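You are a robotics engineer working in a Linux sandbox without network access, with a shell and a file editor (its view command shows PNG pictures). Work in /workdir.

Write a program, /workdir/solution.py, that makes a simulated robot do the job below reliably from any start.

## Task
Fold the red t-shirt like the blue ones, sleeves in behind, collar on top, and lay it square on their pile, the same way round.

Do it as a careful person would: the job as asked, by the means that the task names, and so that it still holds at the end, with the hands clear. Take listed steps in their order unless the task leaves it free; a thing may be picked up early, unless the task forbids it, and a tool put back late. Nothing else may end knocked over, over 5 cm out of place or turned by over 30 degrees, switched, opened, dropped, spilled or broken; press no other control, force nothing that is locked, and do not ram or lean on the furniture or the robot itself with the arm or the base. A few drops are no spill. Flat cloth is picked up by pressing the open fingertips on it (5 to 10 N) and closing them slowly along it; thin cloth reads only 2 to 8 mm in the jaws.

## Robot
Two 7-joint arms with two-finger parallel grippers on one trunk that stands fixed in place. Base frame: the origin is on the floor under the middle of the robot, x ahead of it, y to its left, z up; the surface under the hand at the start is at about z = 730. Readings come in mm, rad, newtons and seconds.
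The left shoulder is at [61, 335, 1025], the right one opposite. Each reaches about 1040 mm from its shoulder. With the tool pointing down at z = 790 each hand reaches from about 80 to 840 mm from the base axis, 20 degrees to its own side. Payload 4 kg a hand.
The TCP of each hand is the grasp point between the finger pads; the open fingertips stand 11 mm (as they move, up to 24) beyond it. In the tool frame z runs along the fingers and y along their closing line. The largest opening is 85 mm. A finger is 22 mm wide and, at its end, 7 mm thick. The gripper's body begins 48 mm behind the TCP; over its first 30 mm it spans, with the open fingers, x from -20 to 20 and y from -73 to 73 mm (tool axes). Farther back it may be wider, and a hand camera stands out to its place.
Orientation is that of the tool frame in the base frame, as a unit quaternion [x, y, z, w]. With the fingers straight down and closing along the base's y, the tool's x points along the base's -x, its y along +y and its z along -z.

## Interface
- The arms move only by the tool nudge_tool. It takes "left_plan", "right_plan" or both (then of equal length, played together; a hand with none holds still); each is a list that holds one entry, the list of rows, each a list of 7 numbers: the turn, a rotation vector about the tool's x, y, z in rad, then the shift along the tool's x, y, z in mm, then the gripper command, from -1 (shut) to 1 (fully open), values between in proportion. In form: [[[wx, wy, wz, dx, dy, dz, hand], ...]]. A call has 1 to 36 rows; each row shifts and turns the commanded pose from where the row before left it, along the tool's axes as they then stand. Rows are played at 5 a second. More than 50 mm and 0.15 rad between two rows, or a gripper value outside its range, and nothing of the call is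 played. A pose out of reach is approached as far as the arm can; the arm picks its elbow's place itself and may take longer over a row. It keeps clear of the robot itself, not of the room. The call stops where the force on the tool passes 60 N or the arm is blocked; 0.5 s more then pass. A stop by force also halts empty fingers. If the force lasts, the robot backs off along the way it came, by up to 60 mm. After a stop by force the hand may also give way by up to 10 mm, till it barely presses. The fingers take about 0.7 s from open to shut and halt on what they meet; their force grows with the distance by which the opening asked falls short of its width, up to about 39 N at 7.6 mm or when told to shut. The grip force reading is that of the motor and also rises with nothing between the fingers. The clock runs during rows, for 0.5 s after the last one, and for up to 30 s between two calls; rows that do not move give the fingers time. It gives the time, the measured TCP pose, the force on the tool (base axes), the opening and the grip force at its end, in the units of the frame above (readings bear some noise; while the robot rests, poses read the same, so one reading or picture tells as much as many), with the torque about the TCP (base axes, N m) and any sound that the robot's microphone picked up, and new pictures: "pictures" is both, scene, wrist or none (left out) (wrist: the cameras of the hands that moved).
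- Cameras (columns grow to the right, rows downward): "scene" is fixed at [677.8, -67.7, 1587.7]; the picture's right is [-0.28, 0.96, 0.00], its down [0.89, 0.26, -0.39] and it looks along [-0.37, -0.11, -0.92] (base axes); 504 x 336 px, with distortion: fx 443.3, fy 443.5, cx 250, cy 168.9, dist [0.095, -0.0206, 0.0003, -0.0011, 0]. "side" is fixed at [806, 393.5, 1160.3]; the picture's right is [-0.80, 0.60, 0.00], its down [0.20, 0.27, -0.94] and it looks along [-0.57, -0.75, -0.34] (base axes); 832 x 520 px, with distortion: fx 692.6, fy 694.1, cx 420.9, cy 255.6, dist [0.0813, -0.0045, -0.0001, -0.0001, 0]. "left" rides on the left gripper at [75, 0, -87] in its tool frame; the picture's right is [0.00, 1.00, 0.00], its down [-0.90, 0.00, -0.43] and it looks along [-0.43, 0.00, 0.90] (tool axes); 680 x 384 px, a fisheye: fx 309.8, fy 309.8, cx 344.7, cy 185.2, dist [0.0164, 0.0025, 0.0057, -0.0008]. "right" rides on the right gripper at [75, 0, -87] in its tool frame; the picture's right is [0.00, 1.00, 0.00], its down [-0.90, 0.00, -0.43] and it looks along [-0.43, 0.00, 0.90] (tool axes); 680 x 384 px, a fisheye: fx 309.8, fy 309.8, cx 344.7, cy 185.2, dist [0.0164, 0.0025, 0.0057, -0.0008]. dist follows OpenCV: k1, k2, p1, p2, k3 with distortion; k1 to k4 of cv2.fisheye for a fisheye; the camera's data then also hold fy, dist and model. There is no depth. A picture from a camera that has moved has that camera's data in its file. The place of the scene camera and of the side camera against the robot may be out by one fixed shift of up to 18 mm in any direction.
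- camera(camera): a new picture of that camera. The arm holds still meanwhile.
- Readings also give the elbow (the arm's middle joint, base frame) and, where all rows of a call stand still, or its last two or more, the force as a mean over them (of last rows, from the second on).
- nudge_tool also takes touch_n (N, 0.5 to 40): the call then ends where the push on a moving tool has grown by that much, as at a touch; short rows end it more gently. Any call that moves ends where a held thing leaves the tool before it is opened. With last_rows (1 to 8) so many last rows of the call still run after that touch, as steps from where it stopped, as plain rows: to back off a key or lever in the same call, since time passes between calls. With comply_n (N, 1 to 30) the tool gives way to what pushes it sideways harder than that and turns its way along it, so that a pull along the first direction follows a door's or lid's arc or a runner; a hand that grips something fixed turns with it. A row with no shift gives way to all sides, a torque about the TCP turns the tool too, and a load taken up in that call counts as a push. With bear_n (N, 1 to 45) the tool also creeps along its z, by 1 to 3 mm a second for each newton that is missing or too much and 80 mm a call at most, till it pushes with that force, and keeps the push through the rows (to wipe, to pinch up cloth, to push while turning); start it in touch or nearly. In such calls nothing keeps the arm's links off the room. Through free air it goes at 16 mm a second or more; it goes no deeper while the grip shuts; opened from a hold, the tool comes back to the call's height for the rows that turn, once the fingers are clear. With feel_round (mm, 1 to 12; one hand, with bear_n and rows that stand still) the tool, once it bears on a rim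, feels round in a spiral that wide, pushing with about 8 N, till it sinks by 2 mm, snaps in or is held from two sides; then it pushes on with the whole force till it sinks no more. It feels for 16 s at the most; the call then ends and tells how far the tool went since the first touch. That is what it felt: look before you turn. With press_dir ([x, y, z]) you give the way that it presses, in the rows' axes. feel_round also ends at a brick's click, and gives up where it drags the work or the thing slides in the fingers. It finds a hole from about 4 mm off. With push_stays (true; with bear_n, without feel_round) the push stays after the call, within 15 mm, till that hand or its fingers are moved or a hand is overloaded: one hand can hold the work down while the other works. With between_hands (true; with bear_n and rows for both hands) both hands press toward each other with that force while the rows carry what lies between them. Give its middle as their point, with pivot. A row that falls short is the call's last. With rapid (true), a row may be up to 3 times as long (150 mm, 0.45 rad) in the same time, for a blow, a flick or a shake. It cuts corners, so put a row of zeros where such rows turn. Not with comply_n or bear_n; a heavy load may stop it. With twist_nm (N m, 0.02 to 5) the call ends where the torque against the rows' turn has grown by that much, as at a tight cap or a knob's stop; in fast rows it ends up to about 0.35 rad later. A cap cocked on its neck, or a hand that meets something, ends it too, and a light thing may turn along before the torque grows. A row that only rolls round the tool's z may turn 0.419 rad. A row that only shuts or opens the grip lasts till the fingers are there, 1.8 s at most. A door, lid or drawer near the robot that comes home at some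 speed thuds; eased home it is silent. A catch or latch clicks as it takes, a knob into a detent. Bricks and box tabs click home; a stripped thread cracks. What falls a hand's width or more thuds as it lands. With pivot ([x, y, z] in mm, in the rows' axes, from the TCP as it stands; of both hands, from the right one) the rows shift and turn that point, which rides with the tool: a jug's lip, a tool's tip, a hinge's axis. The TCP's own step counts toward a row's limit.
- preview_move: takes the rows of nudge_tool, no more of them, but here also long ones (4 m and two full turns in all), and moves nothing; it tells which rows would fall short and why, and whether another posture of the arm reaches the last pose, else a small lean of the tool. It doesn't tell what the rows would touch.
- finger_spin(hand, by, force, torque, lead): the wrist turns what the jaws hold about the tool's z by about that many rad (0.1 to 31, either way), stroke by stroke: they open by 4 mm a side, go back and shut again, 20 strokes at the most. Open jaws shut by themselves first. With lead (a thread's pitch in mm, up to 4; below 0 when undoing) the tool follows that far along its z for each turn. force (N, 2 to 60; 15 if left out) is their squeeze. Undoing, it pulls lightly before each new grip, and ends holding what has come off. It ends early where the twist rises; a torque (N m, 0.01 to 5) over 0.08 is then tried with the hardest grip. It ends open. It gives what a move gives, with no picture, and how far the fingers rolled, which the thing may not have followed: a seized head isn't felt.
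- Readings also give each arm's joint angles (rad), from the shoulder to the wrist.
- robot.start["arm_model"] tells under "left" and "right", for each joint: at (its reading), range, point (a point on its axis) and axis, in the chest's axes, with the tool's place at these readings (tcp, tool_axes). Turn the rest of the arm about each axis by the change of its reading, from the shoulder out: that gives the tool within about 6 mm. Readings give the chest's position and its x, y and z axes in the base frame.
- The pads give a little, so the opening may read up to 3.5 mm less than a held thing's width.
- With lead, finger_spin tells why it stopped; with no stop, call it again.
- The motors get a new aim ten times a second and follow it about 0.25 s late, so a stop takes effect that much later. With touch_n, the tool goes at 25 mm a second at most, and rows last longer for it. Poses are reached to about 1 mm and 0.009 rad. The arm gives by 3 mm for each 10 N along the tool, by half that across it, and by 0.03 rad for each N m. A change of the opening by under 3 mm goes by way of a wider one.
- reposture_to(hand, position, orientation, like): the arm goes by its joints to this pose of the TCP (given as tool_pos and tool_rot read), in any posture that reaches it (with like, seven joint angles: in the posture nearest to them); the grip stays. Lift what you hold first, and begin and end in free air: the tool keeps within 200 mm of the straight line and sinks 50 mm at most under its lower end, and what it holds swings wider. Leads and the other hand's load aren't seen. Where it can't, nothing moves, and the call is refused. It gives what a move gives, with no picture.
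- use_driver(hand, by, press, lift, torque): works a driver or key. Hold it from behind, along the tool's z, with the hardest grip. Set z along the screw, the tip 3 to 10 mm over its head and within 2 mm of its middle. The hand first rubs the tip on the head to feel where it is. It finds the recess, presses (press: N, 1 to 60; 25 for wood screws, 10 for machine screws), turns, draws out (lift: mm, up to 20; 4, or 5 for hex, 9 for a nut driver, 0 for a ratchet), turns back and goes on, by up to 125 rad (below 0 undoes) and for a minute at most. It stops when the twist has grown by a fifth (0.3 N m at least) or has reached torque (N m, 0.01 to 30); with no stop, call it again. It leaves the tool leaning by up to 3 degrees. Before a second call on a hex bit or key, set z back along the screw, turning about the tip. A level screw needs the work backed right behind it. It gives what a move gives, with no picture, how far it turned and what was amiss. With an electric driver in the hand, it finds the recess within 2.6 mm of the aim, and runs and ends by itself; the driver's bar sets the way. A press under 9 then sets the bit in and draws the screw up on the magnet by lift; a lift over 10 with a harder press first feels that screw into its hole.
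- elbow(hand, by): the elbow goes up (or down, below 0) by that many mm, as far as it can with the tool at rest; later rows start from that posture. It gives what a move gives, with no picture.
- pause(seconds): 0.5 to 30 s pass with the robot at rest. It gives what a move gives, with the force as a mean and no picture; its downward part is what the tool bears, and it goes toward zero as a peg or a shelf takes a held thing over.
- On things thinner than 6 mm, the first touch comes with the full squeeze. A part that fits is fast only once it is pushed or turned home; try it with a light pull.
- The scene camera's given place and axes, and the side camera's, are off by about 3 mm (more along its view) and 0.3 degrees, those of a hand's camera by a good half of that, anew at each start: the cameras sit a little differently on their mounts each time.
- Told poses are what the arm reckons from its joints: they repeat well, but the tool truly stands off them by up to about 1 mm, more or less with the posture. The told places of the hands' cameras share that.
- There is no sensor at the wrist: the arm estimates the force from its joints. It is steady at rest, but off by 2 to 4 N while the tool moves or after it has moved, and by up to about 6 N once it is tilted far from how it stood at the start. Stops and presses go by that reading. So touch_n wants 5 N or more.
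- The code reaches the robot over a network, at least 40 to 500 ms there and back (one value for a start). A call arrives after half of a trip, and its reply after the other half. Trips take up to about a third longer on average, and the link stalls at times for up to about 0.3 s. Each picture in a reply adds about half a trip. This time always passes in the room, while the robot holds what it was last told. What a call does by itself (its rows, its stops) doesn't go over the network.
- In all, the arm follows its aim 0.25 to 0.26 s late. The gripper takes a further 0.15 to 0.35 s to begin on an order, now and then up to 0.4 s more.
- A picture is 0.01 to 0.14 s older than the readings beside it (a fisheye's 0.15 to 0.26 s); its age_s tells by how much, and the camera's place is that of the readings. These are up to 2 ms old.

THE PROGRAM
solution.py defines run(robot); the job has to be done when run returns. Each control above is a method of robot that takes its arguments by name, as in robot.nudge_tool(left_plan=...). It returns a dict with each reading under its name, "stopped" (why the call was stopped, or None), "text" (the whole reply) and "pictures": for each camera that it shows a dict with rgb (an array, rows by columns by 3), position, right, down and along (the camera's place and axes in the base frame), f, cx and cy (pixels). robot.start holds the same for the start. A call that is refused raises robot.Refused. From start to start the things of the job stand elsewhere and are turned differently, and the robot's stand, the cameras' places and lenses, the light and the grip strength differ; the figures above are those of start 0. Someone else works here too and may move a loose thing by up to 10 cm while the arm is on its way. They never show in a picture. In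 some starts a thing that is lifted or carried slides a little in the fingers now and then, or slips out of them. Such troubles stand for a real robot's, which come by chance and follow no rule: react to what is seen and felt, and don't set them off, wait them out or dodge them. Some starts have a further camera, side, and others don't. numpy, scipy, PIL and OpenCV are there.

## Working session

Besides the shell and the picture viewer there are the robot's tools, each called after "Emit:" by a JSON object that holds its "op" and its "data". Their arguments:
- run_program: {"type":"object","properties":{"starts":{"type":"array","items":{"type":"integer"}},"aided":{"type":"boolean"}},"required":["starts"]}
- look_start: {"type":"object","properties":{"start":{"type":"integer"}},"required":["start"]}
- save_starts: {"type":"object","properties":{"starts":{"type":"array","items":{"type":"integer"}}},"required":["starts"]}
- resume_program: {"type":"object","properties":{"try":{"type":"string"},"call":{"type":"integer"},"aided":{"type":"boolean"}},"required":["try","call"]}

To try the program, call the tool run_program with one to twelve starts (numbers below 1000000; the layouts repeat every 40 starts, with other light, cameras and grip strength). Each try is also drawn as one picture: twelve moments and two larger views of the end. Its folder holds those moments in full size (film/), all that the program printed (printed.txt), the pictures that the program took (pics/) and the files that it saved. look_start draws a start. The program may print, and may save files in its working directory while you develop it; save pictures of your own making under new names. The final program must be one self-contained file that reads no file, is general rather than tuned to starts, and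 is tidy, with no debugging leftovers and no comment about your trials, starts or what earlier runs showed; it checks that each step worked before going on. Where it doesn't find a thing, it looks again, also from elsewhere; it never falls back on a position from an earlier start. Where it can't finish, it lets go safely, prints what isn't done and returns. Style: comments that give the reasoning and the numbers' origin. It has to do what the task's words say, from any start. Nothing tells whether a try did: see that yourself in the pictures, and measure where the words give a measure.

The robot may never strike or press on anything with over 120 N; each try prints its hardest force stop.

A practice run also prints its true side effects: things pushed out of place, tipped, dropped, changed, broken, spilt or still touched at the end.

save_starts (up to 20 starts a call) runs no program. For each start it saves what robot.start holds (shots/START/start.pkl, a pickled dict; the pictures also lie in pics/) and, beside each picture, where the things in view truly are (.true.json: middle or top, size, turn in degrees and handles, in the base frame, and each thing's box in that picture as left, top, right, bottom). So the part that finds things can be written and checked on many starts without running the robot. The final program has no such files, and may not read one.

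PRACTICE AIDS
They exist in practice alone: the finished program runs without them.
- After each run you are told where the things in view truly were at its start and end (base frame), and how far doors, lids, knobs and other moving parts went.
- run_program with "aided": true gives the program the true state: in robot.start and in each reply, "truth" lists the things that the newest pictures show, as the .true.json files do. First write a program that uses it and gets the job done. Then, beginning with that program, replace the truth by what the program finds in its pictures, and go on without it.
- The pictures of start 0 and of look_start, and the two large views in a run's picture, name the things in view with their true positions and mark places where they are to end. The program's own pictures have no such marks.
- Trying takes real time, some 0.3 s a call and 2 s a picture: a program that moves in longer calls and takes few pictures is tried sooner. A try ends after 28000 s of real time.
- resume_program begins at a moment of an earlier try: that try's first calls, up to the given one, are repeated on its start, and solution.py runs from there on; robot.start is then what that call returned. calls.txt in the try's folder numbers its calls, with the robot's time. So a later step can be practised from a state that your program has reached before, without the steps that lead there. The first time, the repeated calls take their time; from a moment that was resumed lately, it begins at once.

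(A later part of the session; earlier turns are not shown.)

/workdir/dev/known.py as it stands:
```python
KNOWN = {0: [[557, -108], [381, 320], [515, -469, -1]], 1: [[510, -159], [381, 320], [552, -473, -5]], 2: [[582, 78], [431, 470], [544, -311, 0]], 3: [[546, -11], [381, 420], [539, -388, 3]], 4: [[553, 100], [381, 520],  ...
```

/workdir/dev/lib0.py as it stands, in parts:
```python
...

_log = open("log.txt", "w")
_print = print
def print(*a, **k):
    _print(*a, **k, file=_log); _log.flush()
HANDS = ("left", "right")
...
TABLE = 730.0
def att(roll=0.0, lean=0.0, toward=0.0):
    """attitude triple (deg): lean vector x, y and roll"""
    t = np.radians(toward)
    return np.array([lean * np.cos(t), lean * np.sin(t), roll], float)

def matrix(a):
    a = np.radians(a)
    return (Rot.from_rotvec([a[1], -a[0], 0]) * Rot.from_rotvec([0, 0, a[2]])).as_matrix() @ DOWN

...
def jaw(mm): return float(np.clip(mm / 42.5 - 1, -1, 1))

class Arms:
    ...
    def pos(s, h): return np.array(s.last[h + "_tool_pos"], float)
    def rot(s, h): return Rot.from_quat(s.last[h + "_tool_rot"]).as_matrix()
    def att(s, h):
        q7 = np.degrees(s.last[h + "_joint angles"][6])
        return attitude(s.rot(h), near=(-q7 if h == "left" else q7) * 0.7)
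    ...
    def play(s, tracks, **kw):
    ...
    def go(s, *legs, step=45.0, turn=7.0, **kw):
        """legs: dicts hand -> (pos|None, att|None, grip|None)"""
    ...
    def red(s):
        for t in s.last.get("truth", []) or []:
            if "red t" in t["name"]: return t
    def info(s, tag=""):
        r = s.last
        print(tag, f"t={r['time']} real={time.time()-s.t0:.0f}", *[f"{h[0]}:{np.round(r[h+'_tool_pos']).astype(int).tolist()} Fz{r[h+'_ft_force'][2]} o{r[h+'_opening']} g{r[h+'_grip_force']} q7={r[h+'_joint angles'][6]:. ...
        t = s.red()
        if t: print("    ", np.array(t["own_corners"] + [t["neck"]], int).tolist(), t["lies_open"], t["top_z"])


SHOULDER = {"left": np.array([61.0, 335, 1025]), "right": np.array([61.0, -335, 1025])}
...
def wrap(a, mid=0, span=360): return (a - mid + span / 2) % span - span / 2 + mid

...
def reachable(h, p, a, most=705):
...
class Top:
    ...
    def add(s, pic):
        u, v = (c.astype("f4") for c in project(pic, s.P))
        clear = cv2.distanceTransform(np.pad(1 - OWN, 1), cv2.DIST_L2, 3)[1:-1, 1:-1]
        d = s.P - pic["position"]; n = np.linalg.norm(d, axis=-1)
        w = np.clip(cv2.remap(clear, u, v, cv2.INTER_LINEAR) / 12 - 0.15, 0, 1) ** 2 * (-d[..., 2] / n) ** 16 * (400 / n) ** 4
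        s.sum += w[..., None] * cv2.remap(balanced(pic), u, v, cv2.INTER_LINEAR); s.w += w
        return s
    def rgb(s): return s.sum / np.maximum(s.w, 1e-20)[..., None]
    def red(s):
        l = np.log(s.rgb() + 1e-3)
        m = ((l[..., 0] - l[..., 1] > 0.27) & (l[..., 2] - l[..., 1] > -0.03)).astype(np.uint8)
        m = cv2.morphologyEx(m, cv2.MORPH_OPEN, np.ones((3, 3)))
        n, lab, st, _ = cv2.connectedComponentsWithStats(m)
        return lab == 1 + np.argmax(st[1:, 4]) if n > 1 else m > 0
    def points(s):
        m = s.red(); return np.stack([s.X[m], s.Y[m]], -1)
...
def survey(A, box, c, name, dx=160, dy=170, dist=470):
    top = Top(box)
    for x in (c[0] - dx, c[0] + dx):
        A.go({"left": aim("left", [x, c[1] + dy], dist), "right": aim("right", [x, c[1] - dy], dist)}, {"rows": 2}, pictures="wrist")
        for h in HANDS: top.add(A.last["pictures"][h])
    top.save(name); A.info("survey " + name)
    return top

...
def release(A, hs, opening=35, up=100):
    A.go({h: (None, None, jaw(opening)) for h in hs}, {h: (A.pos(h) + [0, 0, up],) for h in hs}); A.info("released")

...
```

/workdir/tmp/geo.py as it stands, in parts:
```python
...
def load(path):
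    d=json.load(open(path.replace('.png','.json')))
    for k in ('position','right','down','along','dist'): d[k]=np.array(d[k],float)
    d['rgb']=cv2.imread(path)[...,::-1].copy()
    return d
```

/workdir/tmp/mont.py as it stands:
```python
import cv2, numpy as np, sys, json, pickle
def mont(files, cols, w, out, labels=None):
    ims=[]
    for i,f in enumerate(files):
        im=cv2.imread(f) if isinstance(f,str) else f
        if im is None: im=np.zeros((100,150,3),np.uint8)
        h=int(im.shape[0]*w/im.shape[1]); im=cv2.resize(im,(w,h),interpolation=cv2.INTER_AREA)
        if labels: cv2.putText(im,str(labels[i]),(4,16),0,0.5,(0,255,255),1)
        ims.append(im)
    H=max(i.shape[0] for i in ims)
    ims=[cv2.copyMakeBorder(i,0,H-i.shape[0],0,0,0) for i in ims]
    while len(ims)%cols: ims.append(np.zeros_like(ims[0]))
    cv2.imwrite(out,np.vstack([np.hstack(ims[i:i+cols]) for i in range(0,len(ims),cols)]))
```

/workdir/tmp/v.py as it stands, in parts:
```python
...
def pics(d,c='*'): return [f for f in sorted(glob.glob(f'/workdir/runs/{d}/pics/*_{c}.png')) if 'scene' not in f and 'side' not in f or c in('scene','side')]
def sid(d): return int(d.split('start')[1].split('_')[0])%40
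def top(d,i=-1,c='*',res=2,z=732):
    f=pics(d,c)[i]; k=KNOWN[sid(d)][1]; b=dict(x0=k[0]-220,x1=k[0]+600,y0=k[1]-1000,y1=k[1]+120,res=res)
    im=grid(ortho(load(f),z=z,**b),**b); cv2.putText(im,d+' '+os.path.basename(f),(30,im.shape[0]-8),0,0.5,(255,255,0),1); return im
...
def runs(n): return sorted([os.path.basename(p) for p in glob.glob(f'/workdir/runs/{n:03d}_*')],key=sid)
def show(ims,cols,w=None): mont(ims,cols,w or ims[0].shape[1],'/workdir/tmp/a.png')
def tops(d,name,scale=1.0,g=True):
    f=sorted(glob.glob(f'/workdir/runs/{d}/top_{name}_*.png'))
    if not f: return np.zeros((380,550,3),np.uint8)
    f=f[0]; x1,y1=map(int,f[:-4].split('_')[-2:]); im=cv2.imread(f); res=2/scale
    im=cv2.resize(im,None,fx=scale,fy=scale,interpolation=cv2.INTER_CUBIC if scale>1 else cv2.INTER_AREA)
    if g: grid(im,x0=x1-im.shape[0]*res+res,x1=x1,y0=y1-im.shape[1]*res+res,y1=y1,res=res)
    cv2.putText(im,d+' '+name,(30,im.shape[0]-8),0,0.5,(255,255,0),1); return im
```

View /workdir/tmp/a.png

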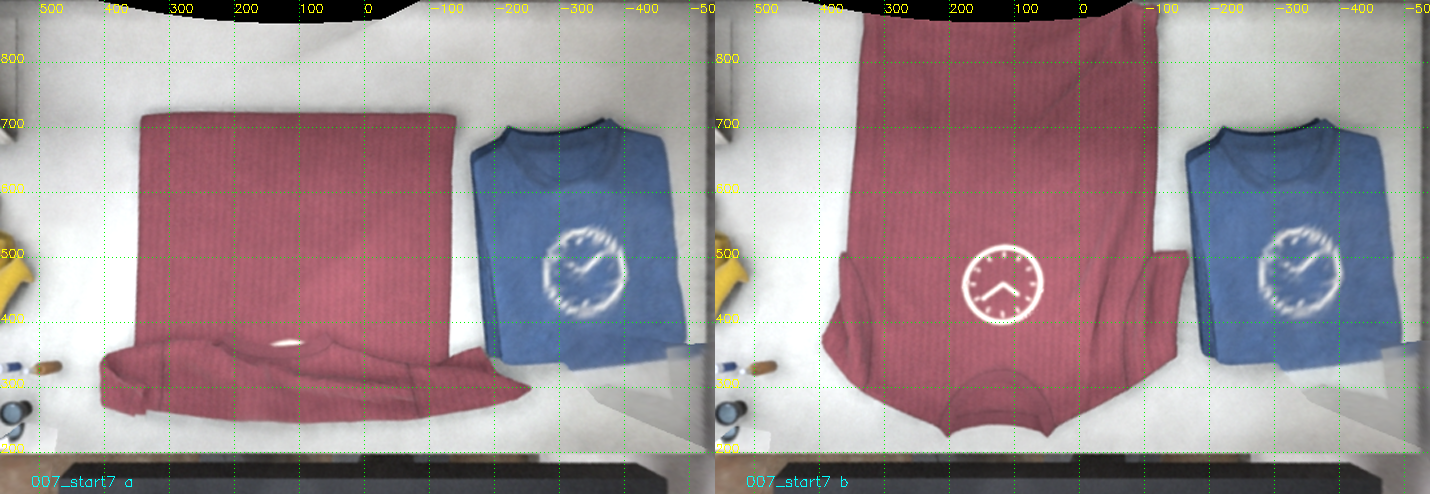

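```bash
cd /workdir; cat > tmp/q.py <<'E'
exec(open('tmp/v.py').read())
show([top(d,-1,res=2.5) for d in runs(6)],4)
E
python3 tmp/q.py; cat runs/006_start21/calls.txt | head -40; python3 -c "
exec(open('dev/known.py').read())
for k,v in KNOWN.items(): print(k,v)"
```

```text
1 5.7 s nudge_tool
2 8.1 s nudge_tool
3 14.0 s nudge_tool
4 18.8 s nudge_tool
5 26.6 s nudge_tool
6 30.8 s nudge_tool
7 33.3 s nudge_tool
8 39.1 s nudge_tool
9 48.9 s nudge_tool
10 54.5 s nudge_tool
11 58.9 s nudge_tool
12 62.6 s nudge_tool
13 64.9 s nudge_tool
14 68.2 s nudge_tool
15 73.4 s nudge_tool
16 78.2 s nudge_tool
17 84.2 s nudge_tool
18 88.4 s nudge_tool
19 91.8 s nudge_tool
0 [[557, -108], [381, 320], [515, -469, -1]]
1 [[510, -159], [381, 320], [552, -473, -5]]
2 [[582, 78], [431, 470], [544, -311, 0]]
3 [[546, -11], [381, 420], [539, -388, 3]]
4 [[553, 100], [381, 520], [542, -266, -2]]
5 [[509, 85], [381, 520], [551, -299, 2]]
6 [[424, -351], [331, 70], [441, -712, -9]]
7 [[456, 30], [331, 470], [525, -317, 7]]
8 [[501, 31], [431, 470], [602, -303, -3]]
9 [[543, -49], [381, 370], [472, -406, 1]]
10 [[468, -209], [331, 270], [481, -516, -5]]
11 [[536, 109], [381, 520], [491, -278, 6]]
12 [[491, 78], [381, 520], [479, -264, -3]]
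13 [[494, -59], [331, 370], [490, -420, -3]]
14 [[549, -368], [431, 70], [561, -710, -10]]
15 [[513, 42], [331, 470], [438, -304, 0]]
16 [[553, 98], [381, 520], [560, -270, -6]]
17 [[474, -204], [381, 220], [531, -594, 1]]
18 [[515, 65], [331, 470], [416, -351, 1]]
19 [[489, -435], [381, 20], [470, -790, -3]]
20 [[439, -281], [331, 170], [401, -607, 1]]
21 [[461, -60], [381, 420], [505, -373, 4]]
22 [[538, 33], [431, 470], [572, -339, 4]]
23 [[434, 46], [331, 470], [438, -327, 8]]
24 [[537, -109], [381, 370], [478, -402, -6]]
25 [[516, -4], [331, 420], [409, -378, -1]]
26 [[574, -70], [381, 370], [570, -412, -5]]
27 [[448, -35], [331, 370], [464, -405, -6]]
28 [[416, -115], [331, 320], [435, -485, 1]]
29 [[569, 76], [431, 470], [519, -345, 1]]
30 [[519, -100], [331, 320], [459, -461, -2]]
31 [[582, -132], [381, 320], [487, -468, -5]]
32 [[544, -26], [381, 420], [499, -366, -5]]
33 [[469, 57], [381, 470], [534, -308, -2]]
34 [[633, 123], [481, 520], [697, -267, -3]]
35 [[586, 65], [431, 470], [534, -327, 6]]
36 [[537, -13], [331, 420], [489, -376, 7]]
37 [[609, 43], [431, 470], [611, -309, -8]]
38 [[444, -58], [331, 320], [481, -438, 2]]
39 [[579, -135], [381, 270], [487, -530, 6]]
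```

View /workdir/tmp/a.png

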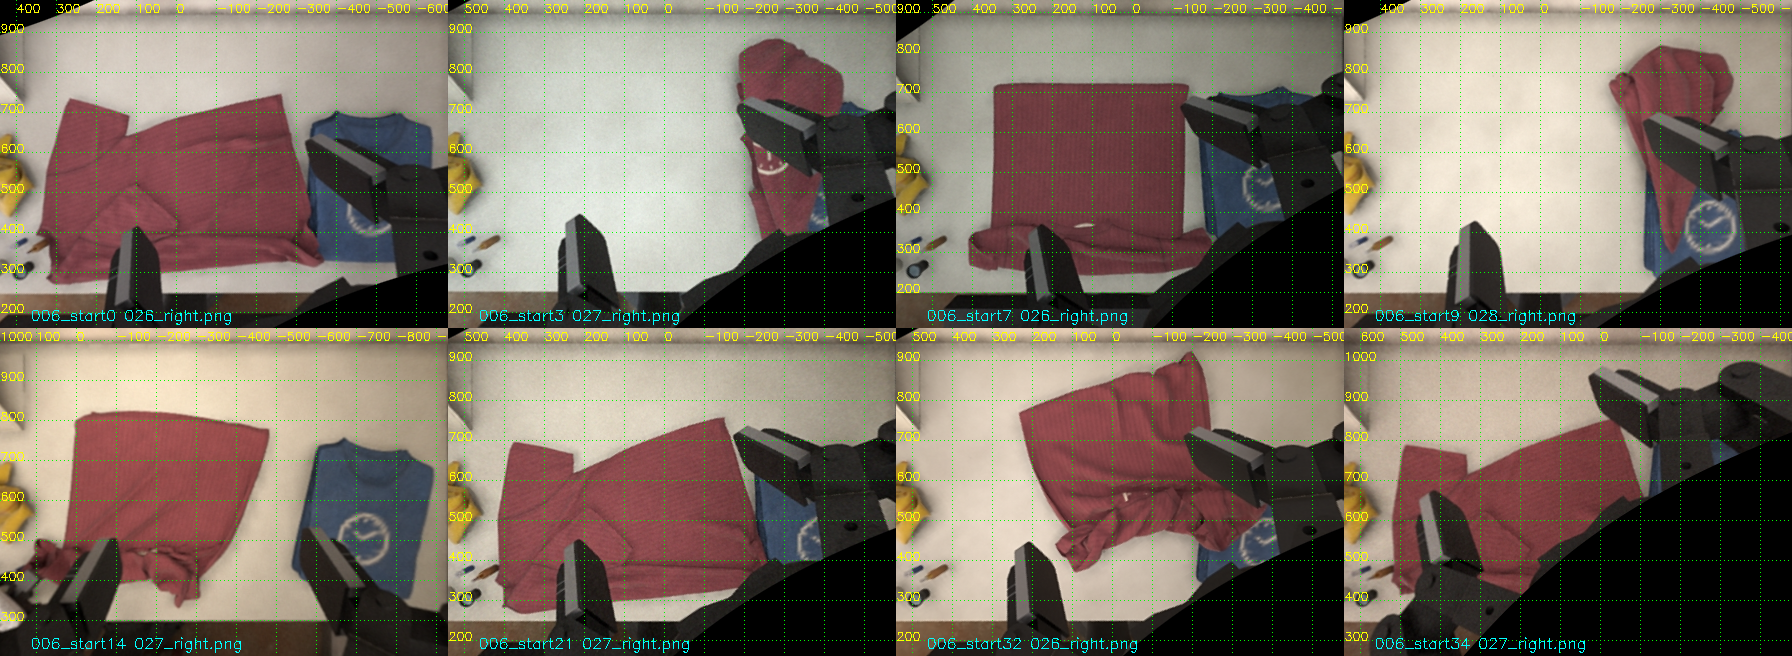

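```bash
cd /workdir; cat > dev/fit.py <<'E'

from scipy.spatial import cKDTree
# half outline in the shirt's frame: real = toward the collar, imag = to the side
HALF = [("hem", -655 + 0j), ("side", -655 + 240j), ("under", -258 + 240j), ("cuff", -270 + 289j), ("top", -145 + 363j),
        ("shoulder", -52 + 207j), ("neck", 0 + 78j), (None, -20 + 0j)]
LOGO = -235 + 0j

def outline_model():
    pts, nrm, lab = [], [], []
    for s in (1, -1):
        for (name, a), (_, b) in zip(HALF, HALF[1:]):
            n = max(1, round(abs(b - a) / 8))
            for k in range(n):
                p, d = a + (b - a) * (k + 0.5) / n, 1j * (b - a) / abs(b - a)
                pts.append(p if s > 0 else p.conjugate()); nrm.append(d if s > 0 else d.conjugate()); lab.append((name, s))
    return np.array(pts), np.array(nrm), lab

def xy(z): return np.stack([np.real(z), np.imag(z)], -1)

def rim(top, mask):
    c = max(cv2.findContours(mask.astype(np.uint8), cv2.RETR_EXTERNAL, cv2.CHAIN_APPROX_NONE)[0], key=len)[:, 0]
    z = top.X[c[:, 1], c[:, 0]] + 1j * top.Y[c[:, 1], c[:, 0]]
    z = sum(np.roll(z, k) for k in range(-2, 3)) / 5
    t = np.roll(z, -5) - np.roll(z, 5)
    if np.sum((z.conjugate() * np.roll(z, -1)).imag) < 0: t = -t
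    return z, -1j * t / (abs(t) + 1e-9)

class Fit:
    def __init__(s, o, e, hit, lab):
        s.o, s.e, s.score = o, e, int(hit.sum())
        s.part = {k: float(np.mean([h for h, l in zip(hit, lab) if l == k])) for k in set(lab)}
        s.hit = hit
    def at(s, p, side=1): return s.o + s.e * (p if side > 0 else np.conjugate(p))

def fits(top, mask, keep=12):
    Z, N = rim(top, mask)
    T, M, lab = outline_model()
    z, n = Z[::4, None], N[::4, None]
    e = n / M; o = z - e * (T + 330)
    key = np.stack([np.angle(e) / np.radians(6), o.real / 24, o.imag / 24], -1).reshape(-1, 3).round().astype(int)
    bins, cnt = np.unique(key, axis=0, return_counts=True)
    tree = cKDTree(np.c_[xy(Z), 25 * xy(N)])
    out = []
    for a, x, y in bins[np.argsort(-cnt)[:60]]:
        e = np.exp(1j * np.radians(6 * a)); o = 24 * (x + 1j * y) + 330 * e
        for reach in (40, 30, 22, 16, 16, 13, 13):
            p, m = o + e * T, e * M
            d, i = tree.query(np.c_[xy(p), 25 * xy(m)])
            k = d < reach
            if k.sum() < 8: break
            c = p[k].mean()
            J = np.c_[xy(m[k]), ((p[k] - c).conjugate() * m[k]).imag / 200]
            r = ((Z[i[k]] - p[k]) * m[k].conjugate()).real
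            u = np.linalg.solve(J.T @ J + 0.3 * np.eye(3), J.T @ r)
            w = np.exp(1j * u[2] / 200); o, e = c + (o - c) * w + u[0] + 1j * u[1], e * w
        if all(abs(f.o - o) + 400 * abs(f.e - e) > 40 for f in out): out.append(Fit(o, e, k, lab))
    return sorted(out, key=lambda f: -f.score)[:keep]
E
cat > tmp/q.py <<'E'
exec(open('tmp/v.py').read())
P_=project
exec(open('dev/lib0.py').read().replace('open("log.txt", "w")','open("/dev/stdout","w")')); exec(open('dev/fit.py').read())
ims=[]
for d in runs(6)+['007_start7']:
    k=KNOWN[sid(d)][1]; t=Top((k[0]-220,k[0]+600,k[1]-900,k[1]+120))
    for f in (pics(d)[-1:] if d[:3]=='006' else pics(d)[-4:]): t.add(load(f))
    t0=time.time(); F=fits(t,t.red()); print(d,time.time()-t0,[f.score for f in F[:5]],{f'{k[0]}{k[1]}':round(v,1) for k,v in sorted(F[0].part.items()) if v>0.1})
    im=np.clip(t.rgb()[...,::-1]*220,0,255).astype(np.uint8).copy()
    T=outline_model()[0]
    for p,h in zip(F[0].at(T),F[0].hit): cv2.circle(im,(int((t.box[3]-p.imag)/2),int((t.box[1]-p.real)/2)),1,(0,255,0) if h else (255,0,0),-1)
    ims.append(im)
show(ims,3)
E
python3 tmp/q.py
```

```text
006_start0 0.15444660186767578 [177, 107, 99, 96, 81] {'cuff-1': 1.0, 'hem-1': 1.0, 'hem1': 0.8, 'neck-1': 0.4, 'neck1': 0.4, 'shoulder-1': 1.0, 'side-1': 1.0, 'top-1': 1.0, 'under-1': 1.0}
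006_start3 0.09246683120727539 [44, 43, 41, 40, 39] {'hem1': 0.9, 'side1': 0.3}
006_start7 0.14019274711608887 [150, 118, 117, 115, 89] {'cuff-1': 0.2, 'hem-1': 1.0, 'hem1': 1.0, 'side-1': 0.9, 'side1': 0.8}
006_start9 0.13371038436889648 [65, 58, 55, 53, 51] {'hem-1': 0.9, 'hem1': 0.9, 'side1': 0.2}
006_start14 0.1325976848602295 [105, 88, 75, 67, 64] {'hem-1': 0.8, 'hem1': 1.0, 'side-1': 0.8, 'side1': 0.2}
006_start21 0.14352941513061523 [158, 109, 96, 89, 76] {'cuff-1': 1.0, 'hem-1': 1.0, 'hem1': 0.4, 'neck-1': 0.2, 'shoulder-1': 1.0, 'side-1': 1.0, 'top-1': 1.0, 'under-1': 0.8}
006_start32 0.14211106300354004 [102, 95, 74, 64, 62] {'hem-1': 1.0, 'hem1': 0.9, 'side-1': 0.7, 'side1': 0.3}
006_start34 0.13876748085021973 [139, 101, 71, 69, 68] {'cuff-1': 1.0, 'hem-1': 0.7, 'neck-1': 0.6, 'shoulder-1': 1.0, 'side-1': 1.0, 'top-1': 1.0, 'under-1': 1.0}
007_start7 0.14015555381774902 [132, 125, 98, 86, 84] {'hem-1': 0.4, 'hem1': 0.5, 'neck-1': 1.0, 'neck1': 0.9, 'shoulder-1': 1.0, 'side-1': 0.4, 'side1': 0.9}
```

View /workdir/tmp/a.png

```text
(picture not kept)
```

```bash
cd /workdir; ls dev; tail -3 runs/006_start0/calls.txt; python3 - <<'E'
import pickle
s=pickle.load(open('shots/0/start.pkl','rb'))
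print(s.keys()); print(s['arm_model'])
E
```

```text
e1.py
e2.py
e3.py
e4.py
fit.py
known.py
lib0.py
17 75.0 s nudge_tool
18 79.0 s nudge_tool
19 82.3 s nudge_tool
dict_keys(['stopped', 'text', 'time', 'left_tool_pos', 'left_tool_rot', 'left_ft_force', 'left_wrist_torque', 'left_opening', 'left_grip_force', 'left_joint angles', 'left_elbow', 'right_tool_pos', 'right_tool_rot', 'right_ft_force', 'right_wrist_torque', 'right_opening', 'right_grip_force', 'right_joint angles', 'right_elbow', 'chest position', 'chest axes', 'pictures', 'arm_model'])
{'left': {'at': [0.25587, 0.38781, -0.42621, 1.38597, 0.15865, 1.40132, 2.46039], 'range': [[-3.05433, 3.05433], [-2.19911, 2.19911], [-3.05433, 3.05433], [0.03491, 2.53073], [-3.05433, 3.05433], [-2.04204, 2.04204], [-3.05433, 3.05433]], 'point': [[60.0, 330.0, -128.4], [61.4, 335.2, 0.0], [139.9, 321.2, 194.8], [213.1, 296.1, 390.5], [368.9, 161.8, 356.4], [449.9, 95.9, 338.6], [449.8, 95.6, 171.2]], 'axis': [[0.0, 0.0, -1.0], [0.2531, 0.9674, 0.0], [0.3658, -0.0957, 0.9257], [0.6007, 0.784, -0.1564], [0.766, -0.6205, -0.1682], [0.6294, 0.7771, -0.0006], [0.0, -0.0008, -1.0]], 'slides': [False, False, False, False, False, False, False], 'tcp': [449.8, 95.5, 29.1], 'tool_axes': [[-1.0, -0.0004, 0.0], [-0.0004, 1.0, -0.0008], [0.0, -0.0008, -1.0]]}, 'right': {'at': [0.71489, 0.34453, 1.18403, 1.63747, -0.32411, 1.37829, -2.62951], 'range': [[-3.05433, 3.05433], [-2.19911, 2.19911], [-3.05433, 3.05433], [0.03491, 2.53073], [-3.05433, 3.05433], [-2.04204, 2.04204], [-3.05433, 3.05433]], 'point': [[60.0, -330.0, -128.4], [63.5, -334.1, 0.0], [121.4, -292.3, 198.0], [177.6, -240.3, 394.0], [358.7, -334.9, 352.5], [449.5, -385.7, 332.4], [449.8, -385.7, 164.9]], 'axis': [[0.0, 0.0, 1.0], [-0.6555, 0.7552, 0.0], [-0.255, -0.2214, -0.9413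], [0.411, 0.8563, -0.3128], [-0.8563, 0.4804, 0.1899], [0.4892, 0.8722, -0.0001], [-0.0012, 0.0008, 1.0]], 'slides': [False, False, False, False, False, False, False], 'tcp': [450.0, -385.8, 22.9], 'tool_axes': [[-1.0, -0.0008, -0.0012], [-0.0008, 1.0, -0.0008], [0.0012, -0.0008, -1.0]]}}
```

```bash
cd /workdir; cat > dev/lib1.py <<'E'

TIP = 22.0
def cis(deg): return np.exp(1j * np.radians(deg))
def arg(z): return float(np.degrees(np.angle(z)))
def xyz(p, z): return np.array([p.real, p.imag, z])
def outward(h, p): d = p - complex(*SHOULDER[h][:2]); return d / abs(d)
def stance(p, z, roll, lean=0j):
    a = np.array([lean.real, lean.imag, roll])
    return xyz(p, z) - TIP * matrix(a)[:, 2], a
def extra_lean(h, p, z, lean=0j, way=None):
    way = outward(h, p) if way is None else way
    for k in range(0, 121, 2):
        if reachable(h, *stance(p, z, 0, lean + k * way), 715): return k
    return None
def tip_of(A, h):
    t = A.pos(h) + TIP * A.rot(h)[:, 2]
    return complex(*t[:2]), t[2]

class Hold:
    def __init__(s, A):
        s.A = A
        (l, zl), (r, zr) = (tip_of(A, h) for h in HANDS)
        s.now = np.array([(l + r) / 2, (zl + zr) / 2, arg(l - r), abs(l - r)])
        s.roll = {h: A.att(h)[2] - arg(l - r) for h in HANDS}
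        s.lean = {h: complex(*A.att(h)[:2]) / cis(arg(l - r)) for h in HANDS}
        s.k = {h: 0 for h in HANDS}
    @property
    def span(s): return s.now[3].real
    def move(s, *points, **kw):
        """points: (mid, z, phi, span, step); None keeps"""
        rows = []
        for *pt, step in points:
            to = np.array([c if v is None else v for v, c in zip(pt, s.now)], complex)
            d = abs(to - s.now)
            n = max(1, int(np.ceil(max((np.hypot(d[0], d[1]) + np.radians(d[2]) * s.span / 2 + d[3] / 2) / step, d[2] / 5)))) if step else 1
            rows += [s.now + (to - s.now) * i / n for i in range(1, n + 1)]
            s.now = to
        tracks = {}
        for h, sg in zip(HANDS, (1, -1)):
            P = [(m + sg * w.real / 2 * cis(f.real), z.real, f.real) for m, z, f, w in rows]
            need = [extra_lean(h, p, z, s.lean[h] * cis(f)) for p, z, f in P]
            if None in need: print("  UNREACHABLE", h, [np.round(P[i]) for i, n in enumerate(need) if n is None][0])
            need = np.array([s.k[h]] + [60 if n is None else n for n in need], float)
            i = np.arange(len(need))
            k = np.max(need - 4 * abs(i[:, None] - i), axis=1)[1:]
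            s.k[h] = k[-1]
            tracks[h] = []
            for (p, z, f), ki in zip(P, k):
                q, a = stance(p, z, s.roll[h] + f, s.lean[h] * cis(f) + ki * outward(h, p))
                tracks[h].append((q, matrix(a), s.A.grip[h]))
        r = s.A.play(tracks, **kw)
        for h in HANDS:
            e = np.linalg.norm(s.A.pos(h) - tracks[h][-1][0])
            if e > 5: print("  short", h, round(e))
        return r

def pinch2(A, spots, opening=35, force=8, rows=6, pic=None, above=90):
    """spots: hand -> (point, z, roll, lean)"""
    legs = [{}, {}]
    for h, (p, z, roll, lean) in spots.items():
        q, a = stance(p, z, roll, lean)
        legs[0][h] = (q + [0, 0, above], a, jaw(opening)); legs[1][h] = (q + [0, 0, 12],)
    A.go(*legs, {"rows": 1}); A.info("above")
    seq = [{**{h: () for h in spots}, "rows": 3}]
    for i in range(1, rows + 3):
        seq.append({h: (A.pos(h) + 0.7 * (-1) ** i * A.rot(h)[:, 0], None, jaw(opening * max(0, 1 - i / rows))) for h in spots})
    A.go(*seq, bear_n=force, pictures=pic); A.info("shut")

def cpoints(top): P = top.points(); return P[:, 0] + 1j * P[:, 1]
def box_of(P):
    (cx, cy), (a, b), ang = cv2.minAreaRect(xy(P).astype("f4"))
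    return (complex(cx, cy), a, b, cis(ang)) if a > b else (complex(cx, cy), b, a, cis(ang + 90))
E
cat > dev/e5.py <<'E'
def jfold(A, F, side, mid, phi, w=280):
    a, b = F.at(-47 + 140j, side), F.at(-635 + 140j, side)
    th = arg(F.e); print("A,B", a, b, th)
    pinch2(A, {"left": (a, TABLE + 3, th - 180, 0j), "right": (b, TABLE + 3, th, 0j)}, pic="wrist")
    H = Hold(A)
    t = cis(phi) * 1j * side            # final travel
    end = mid + t * w / 2
    H.move((None, TABLE + 60, None, H.span + 2, 30), (end + t * (-w + 252), TABLE + 530, phi, None, 45), *[(None,) * 4 + (0,)] * 4, pictures="both"); A.info("J hang"); print(A.last["left_ft_force"], A.last["right_ft_force"])
    H.move((end + t * (-w - 20), TABLE + 248, None, None, 28), pictures="both"); A.info("J turn")
    H.move((end - t * 20, TABLE + 25, None, None, 28), (end, TABLE + 8, None, None, 14), pictures="both"); A.info("J laid")
    release(A, HANDS, 30)

def cross(A, top, pile, yaw, ztop=769, length=365):
    P = cpoints(top); c, L, W, e = box_of(P)
    e *= np.sign(e.imag); print("strip", c, L, W, arg(e))
    Q = (P - c) / e; a = Q.real.max() - length
    band = Q.imag[abs(Q.real - a) < 15]
    l, r = c + e * (a + 1j * (band.max() - 24)), c + e * (a + 1j * (band.min() + 24))
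    th = arg(e) - 90
    pinch2(A, {"left": (l, TABLE + 6, th, 20 * cis(th)), "right": (r, TABLE + 6, th, 20 * cis(th))}, pic="wrist")
    H = Hold(A)
    d = cis(yaw); near = pile - d * 183
    H.move((None, TABLE + 60, None, H.span + 2, 30), (None, ztop + 400, None, None, 45), (near + d * 410, None, yaw + 90, None, 40), *[(None,) * 4 + (0,)] * 4, pictures="both"); A.info("F hang")
    H.move((near + d * 200, ztop + 190, None, None, 28), pictures="both")
    H.move((near + d * 25, ztop + 30, None, None, 28), (near, ztop + 12, None, None, 14), pictures="both"); A.info("F laid")
    release(A, HANDS, 35)

def run(robot):
    A = Arms(robot); A.info("start")
    K = KNOWN[0]; key = K[1]; xe, yc = key[0] - 135, key[1] - 310
    box = (xe - 60, xe + 700, yc - 700, yc + 400)
    top = survey(A, box, (xe + 360, yc), "a")
    F = fits(top, top.red())[0]; print(F.score, F.part)
    side = max((1, -1), key=lambda s: F.part["side", s] + F.part["top", s])
    jfold(A, F, side, complex(xe + 340, key[1] + 10 - 341), 90)
    top = survey(A, box, (xe + 360, yc), "b")
    cross(A, top, complex(*K[2][:2]), K[2][2])
    survey(A, box, (K[2][0], K[2][1] + 150), "c")
E
cat dev/known.py dev/lib0.py dev/fit.py dev/lib1.py dev/e5.py > solution.py; python3 -c "
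import ast;ast.parse(open('solution.py').read())"; ls runs/006_start0/pics | tail -3; cat runs/007_start7/printed.txt | head
```

```text
024_scene.png
026_right.json
026_right.png
```

```bash
cd /workdir; python3 - <<'E'
s=open('dev/lib1.py').read()
s=s.replace("""        s.now = np.array([(l + r) / 2, (zl + zr) / 2, arg(l - r), abs(l - r)])
        s.roll = {h: A.att(h)[2] - arg(l - r) for h in HANDS}""","""        phi = wrap(arg(l - r), 90)
        s.now = np.array([(l + r) / 2, (zl + zr) / 2, phi, abs(l - r)])
        s.roll = {h: A.att(h)[2] - phi for h in HANDS}""")
open('dev/lib1.py','w').write(s)
E
cat > tmp/mock.py <<'E'
# kinematic stand-in for the robot: checks that a program runs through, replaying given pictures
import numpy as np, pickle, sys, glob
from scipy.spatial.transform import Rotation as Rot
sys.path.insert(0,'/workdir/tmp'); from geo import load
class Mock:
    class Refused(Exception): pass
    def __init__(s,i,pics):
        s.start=pickle.load(open(f'/workdir/shots/{i}/start.pkl','rb')); s.r=dict(s.start); s.pics=pics
    def nudge_tool(s,**k):
        r=dict(s.r); n=0
        for h in('left','right'):
            if h+'_plan' in k:
                p=np.array(r[h+'_tool_pos']);R=Rot.from_quat(r[h+'_tool_rot']).as_matrix()
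                rows=k[h+'_plan'][0]; assert 1<=len(rows)<=36; n=len(rows)
                for w in rows:
                    assert np.linalg.norm(w[:3])<=.15 and np.linalg.norm(w[3:6])<=50 and abs(w[6])<=1
                    p=p+R@w[3:6];R=R@Rot.from_rotvec(w[:3]).as_matrix()
                r[h+'_tool_pos']=p.tolist();r[h+'_tool_rot']=Rot.from_matrix(R).as_quat().tolist();r[h+'_opening']=max(4,(w[6]+1)*42.5)
                r[h+'_joint angles']=list(r[h+'_joint angles'][:6])+[0]
        r['time']=round(r['time']+n*.2+.6,1); r['text']=''; r['pictures']={h:s.pics(h) for h in('left','right')} if k.get('pictures') else {}
        s.r=r; return r
E
cat dev/known.py dev/lib0.py dev/fit.py dev/lib1.py dev/e5.py > solution.py; cd tmp; python3 -c "
from mock import *
exec(open('../solution.py').read())
p=load('/workdir/runs/006_start0/pics/026_right.png')
run(Mock(0,lambda h:p))"; cat log.txt
```

```text
start t=0.0 real=0 l:[450, 96, 1054] Fz0.0 o85.3 g0.0 q7=2.5 r:[450, -386, 1048] Fz0.0 o85.3 g0.0 q7=-2.6
   > 
   > 
survey a t=9.4 real=0 l:[695, 196, 1095] Fz0.0 o85.0 g0.0 q7=0.0 r:[695, -178, 1095] Fz0.0 o85.0 g0.0 q7=0.0
176 {('cuff', 1): 0.0, ('neck', 1): 0.4, ('side', 1): 0.0, ('hem', -1): 1.0, ('side', -1): 1.0, ('hem', 1): 0.8, ('under', -1): 1.0, ('neck', -1): 0.4, ('under', 1): 0.0, ('shoulder', -1): 1.0, ('top', -1): 1.0, ('shoulder', 1): 0.0, ('top', 1): 0.0, ('cuff', -1): 1.0}
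A,B (496.8724740197498+306.9844048547891j) (644.6499840849709-262.14282830043726j) 104.55577264878694
   > 
above t=13.4 real=0 l:[497, 307, 767] Fz0.0 o35.0 g0.0 q7=0.0 r:[645, -262, 767] Fz0.0 o35.0 g0.0 q7=0.0
   > 
shut t=16.2 real=0 l:[497, 306, 767] Fz0.0 o4 g0.0 q7=0.0 r:[644, -261, 767] Fz0.0 o4 g0.0 q7=0.0
   > 
J hang t=20.6 real=0 l:[687, 284, 1279] Fz0.0 o4 g0.0 q7=0.0 r:[688, -306, 1279] Fz0.0 o4 g0.0 q7=0.0
[0.0, 0.0, 0.0] [0.0, 0.0, 0.0]
   > 
J turn t=24.0 real=0 l:[426, 283, 1000] Fz0.0 o4 g0.0 q7=0.0 r:[426, -305, 1000] Fz0.0 o4 g0.0 q7=0.0
   > 
J laid t=27.6 real=0 l:[726, 283, 760] Fz0.0 o4 g0.0 q7=0.0 r:[726, -305, 760] Fz0.0 o4 g0.0 q7=0.0
   > 
released t=29.0 real=0 l:[726, 283, 860] Fz0.0 o30.000000000000004 g0.0 q7=0.0 r:[726, -305, 860] Fz0.0 o30.000000000000004 g0.0 q7=0.0
   > 
   > 
survey b t=34.4 real=1 l:[695, 196, 1095] Fz0.0 o85.0 g0.0 q7=0.0 r:[695, -178, 1095] Fz0.0 o85.0 g0.0 q7=0.0
strip (521.9702758789062+1.14166259765625j) 702.0181884765625 456.6775207519531 94.11222839355469
   > 
above t=38.0 real=1 l:[324, -27, 769] Fz0.0 o35.0 g0.0 q7=0.0 r:[656, -3, 769] Fz0.0 o35.0 g0.0 q7=0.0
   > 
shut t=40.8 real=1 l:[325, -27, 769] Fz0.0 o4 g0.0 q7=0.0 r:[657, -3, 769] Fz0.0 o4 g0.0 q7=0.0
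   > 
F hang t=48.4 real=1 l:[734, -289, 1178] Fz0.0 o4 g0.0 q7=0.0 r:[731, -629, 1187] Fz0.0 o4 g0.0 q7=0.0
   > 
   > 
F laid t=54.2 real=1 l:[335, -291, 802] Fz0.0 o4 g0.0 q7=0.0 r:[329, -625, 802] Fz0.0 o4 g0.0 q7=0.0
   > 
released t=55.6 real=1 l:[335, -291, 902] Fz0.0 o35.0 g0.0 q7=0.0 r:[329, -625, 902] Fz0.0 o35.0 g0.0 q7=0.0
   > 
   > 
survey c t=61.2 real=1 l:[603, -92, 1091] Fz0.0 o85.0 g0.0 q7=0.0 r:[623, -476, 1098] Fz0.0 o85.0 g0.0 q7=0.0
```

Emit:
{"op": "resume_program", "data": {"try": "006_start0", "call": 19, "aided": true}}

```text
start 0: the program ran to its end; ended at 143 s after 18 calls; force stops 0; side effects: none; picture: runs/008_start0/film.png
truly, at the start (base frame, mm): red t-shirt middle [557.0, -108.0, 769.0], its own corners (two of the hem, then the upper outer ends) [[518.0, -235.0, 732.0], [540.0, -155.0, 732.0], [626.0, -119.0, 731.0], [439.0, -193.0, 731.0]], the middle of its top edge [562.0, 13.0, 732.0], 14% lying open; folded blue t-shirt middle [515.0, -469.0, 759.0], turned -91.0 degrees; folded blue t-shirt middle [532.0, -466.0, 739.0], turned -93.0 degrees; winding key middle [381.0, 320.0, 774.0], turned -90.0 degrees; blue cell middle [381.0, 380.0, 755.0], turned -90.0 degrees; eye loupe middle [316.0, 370.0, 748.0], turned -90.0 degrees
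truly, at the end (base frame, mm): red t-shirt middle [602.0, 21.0, 739.0], its own corners (two of the hem, then the upper outer ends) [[660.0, -328.0, 750.0], [533.0, -324.0, 748.0], [714.0, 167.0, 731.0], [538.0, 225.0, 739.0]], the middle of its top edge [574.0, 324.0, 738.0], 46% lying open; folded blue t-shirt middle [515.0, -469.0, 759.0], turned -91.0 degrees; folded blue t-shirt middle [532.0, -466.0, 739.0], turned -93.0 degrees
```

```bash
cd /workdir; cat runs/008_start0/log.txt; ls runs/008_start0/pics | grep png | tr '\n' ' '; cat > tmp/q.py <<'E'
exec(open('tmp/v.py').read())
show([tops('008_start0',n,1.1) for n in 'abc'],3)
E
python3 tmp/q.py
```

```text
start t=82.3 real=0 l:[301, 461, 1100] Fz-0.4 o64.4 g0.1 q7=-0.1 r:[582, -71, 1279] Fz-0.4 o83.6 g0.1 q7=0.2
     [[734, -263, 732], [354, -346, 772], [514, 123, 741], [714, 278, 732], [343, 305, 752]] 0.72 787.0
survey a t=87.6 real=10 l:[695, 195, 1095] Fz1.1 o85.3 g0.1 q7=0.1 r:[695, -178, 1095] Fz-0.4 o83.6 g0.1 q7=0.3
     [[734, -263, 732], [354, -346, 772], [514, 123, 741], [714, 278, 732], [343, 305, 752]] 0.72 787.0
178 {('shoulder', 1): 0.0, ('cuff', 1): 0.0, ('hem', -1): 1.0, ('top', -1): 1.0, ('hem', 1): 0.8, ('top', 1): 0.0, ('neck', -1): 0.5, ('side', 1): 0.0, ('neck', 1): 0.5, ('side', -1): 1.0, ('under', 1): 0.0, ('under', -1): 1.0, ('shoulder', -1): 1.0, ('cuff', -1): 1.0}
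A,B (498.7194783225387+307.12345272925774j) (643.6808062612339-262.7275921958615j) 104.27243972755258
above t=91.9 real=17 l:[497, 307, 767] Fz-0.1 o34.9 g0.1 q7=1.2 r:[644, -263, 767] Fz0.3 o35.1 g0.0 q7=2.0
     [[734, -263, 732], [354, -346, 772], [514, 123, 741], [714, 278, 732], [343, 305, 752]] 0.72 787.0
shut t=95.6 real=52 l:[497, 307, 756] Fz7.6 o4.3 g12.1 q7=1.2 r:[647, -262, 756] Fz7.0 o3.6 g38.9 q7=2.0
     [[721, -272, 732], [353, -344, 773], [517, 122, 742], [701, 291, 732], [358, 305, 754]] 0.71 786.0
  short left 6
  short right 5
J hang t=100.1 real=101 l:[690, 284, 1274] Fz-0.5 o4.1 g10.9 q7=1.5 r:[687, -308, 1274] Fz0.2 o3.2 g38.8 q7=1.7
     [[708, -338, 1183], [671, -337, 914], [663, 167, 757], [728, 227, 1059], [695, 315, 1104]] 0.14 1268.0
[0.1, -0.1, -0.5] [-1.3, 0.0, 0.2]
J turn t=103.6 real=143 l:[426, 285, 1000] Fz-1.0 o4.1 g10.6 q7=1.4 r:[426, -306, 1000] Fz-0.2 o3.2 g38.8 q7=1.6
     [[441, -337, 907], [528, -325, 750], [676, 167, 732], [463, 227, 781], [436, 322, 831]] 0.39 991.0
J laid t=107.3 real=193 l:[725, 283, 761] Fz1.6 o4.3 g10.9 q7=1.5 r:[726, -308, 759] Fz4.1 o3.2 g38.6 q7=1.7
     [[671, -327, 749], [533, -324, 748], [714, 167, 731], [539, 225, 739], [580, 324, 744]] 0.46 769.0
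released t=109.5 real=210 l:[726, 283, 860] Fz-0.9 o30.0 g0.1 q7=1.5 r:[725, -308, 858] Fz-0.4 o30.0 g0.0 q7=1.7
     [[660, -328, 750], [533, -324, 748], [714, 167, 731], [538, 225, 739], [574, 324, 738]] 0.46 768.0
survey b t=115.4 real=220 l:[696, 196, 1096] Fz-0.4 o85.3 g0.0 q7=0.0 r:[695, -178, 1095] Fz-0.5 o85.3 g0.0 q7=0.3
     [[660, -328, 750], [533, -324, 748], [714, 167, 731], [538, 225, 739], [574, 324, 738]] 0.46 768.0
strip (601.6301879882812+0.958587646484375j) 685.466064453125 260.6178894042969 90.37204530835152
   > left hand out of reach, approached as far as the arm can: row 8 (row 8: the arm would meet the other arm; short by 34.0 mm and 0.017 rad)
  short left 141 [490.51506215 -22.03032467 768.67323766] [529.4  22.1 896.3]
  short right 107 [678.41521816 -20.81019372 768.67323766] [680.  -38.4 874.2]
above t=119.2 real=222 l:[529, 22, 896] Fz-1.2 o40.7 g0.0 q7=-0.7 r:[680, -38, 874] Fz0.0 o40.7 g0.0 q7=-0.2
     [[660, -328, 750], [533, -324, 748], [714, 167, 731], [538, 225, 739], [574, 324, 738]] 0.46 768.0
shut t=122.8 real=228 l:[546, 22, 853] Fz-0.6 o0.0 g31.1 q7=-0.7 r:[690, -38, 846] Fz0.8 o0.0 g31.6 q7=-0.2
     [[660, -328, 750], [533, -324, 748], [714, 167, 731], [538, 225, 739], [574, 324, 738]] 0.46 768.0
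F hang t=129.4 real=238 l:[730, -378, 1174] Fz1.0 o0.0 g31.7 q7=0.5 r:[732, -544, 1187] Fz-0.7 o0.0 g31.4 q7=-0.7
     [[660, -328, 750], [533, -324, 748], [714, 167, 731], [538, 225, 739], [574, 324, 738]] 0.46 768.0
  UNREACHABLE right [339.-545.j 787.  +0.j  89.  +0.j]
   > right hand out of reach, approached as far as the arm can: row 4 (row 4: joint 4 at its end (1 is at the shoulder); short by 9.0 mm and 0.035 rad)
  short left 162
  short right 180
F laid t=134.7 real=250 l:[453, -381, 908] Fz0.6 o0.0 g31.3 q7=0.1 r:[447, -536, 909] Fz-1.4 o0.0 g31.1 q7=-0.7
     [[660, -328, 750], [533, -324, 748], [714, 167, 731], [538, 225, 739], [574, 324, 738]] 0.46 768.0
released t=137.6 real=253 l:[452, -381, 1008] Fz-0.6 o34.9 g0.1 q7=0.2 r:[448, -536, 1009] Fz-0.8 o34.9 g0.0 q7=-0.4
     [[660, -328, 750], [533, -324, 748], [714, 167, 731], [538, 225, 739], [574, 324, 738]] 0.46 768.0
survey c t=143.2 real=262 l:[603, -91, 1091] Fz0.7 o85.3 g0.0 q7=-0.0 r:[623, -474, 1098] Fz-0.6 o85.3 g0.2 q7=-0.2
     [[660, -328, 750], [533, -324, 748], [714, 167, 731], [538, 225, 739], [574, 324, 738]] 0.46 768.0
030_right.png 032_left.png 032_right.png 033_left.png 033_right.png 036_left.png 036_right.png 038_left.png 038_right.png 038_scene.png 039_left.png 039_right.png 039_scene.png 040_left.png 040_right.png 040_scene.png 042_left.png 042_right.png 043_left.png 043_right.png 046_left.png 046_right.png 048_left.png 048_right.png 048_scene.png 049_left.png 049_right.png 049_scene.png 050_left.png 050_right.png 050_scene.png 052_left.png 052_right.png 053_left.png 053_right.png 
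```

View /workdir/tmp/a.png

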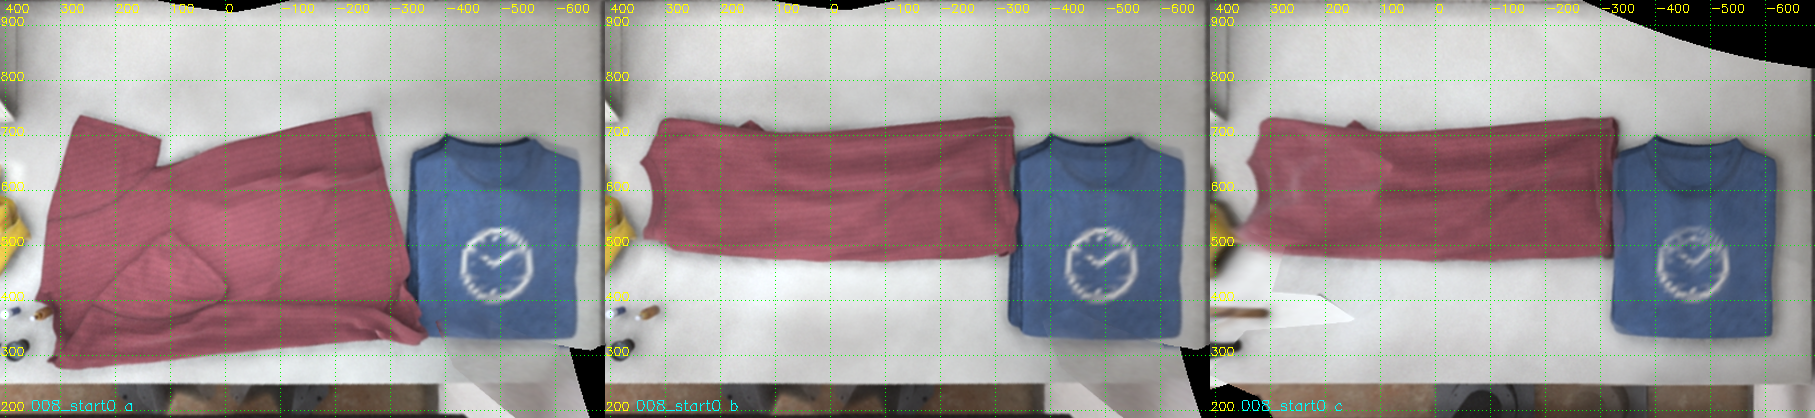

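```bash
cd /workdir; cat > tmp/q.py <<'E'
exec(open('tmp/v.py').read())
d='runs/008_start0/pics/'
show([cv2.imread(d+f) for f in ['038_scene.png','039_scene.png','040_scene.png','036_left.png','039_left.png','040_left.png','036_right.png','039_right.png','040_right.png']],3,600)
E
python3 tmp/q.py; cat runs/008_start0/calls.txt | tail -20
```

```text
18 79.0 s nudge_tool
19 82.3 s nudge_tool
20 85.0 s nudge_tool
21 87.6 s nudge_tool
22 91.9 s nudge_tool
23 95.6 s nudge_tool
24 100.1 s nudge_tool
25 103.6 s nudge_tool
26 107.3 s nudge_tool
27 109.5 s nudge_tool
28 112.9 s nudge_tool
29 115.4 s nudge_tool
30 119.2 s nudge_tool
31 122.8 s nudge_tool
32 129.4 s nudge_tool
33 132.4 s nudge_tool
34 134.7 s nudge_tool
35 137.6 s nudge_tool
36 140.3 s nudge_tool
37 143.2 s nudge_tool
```

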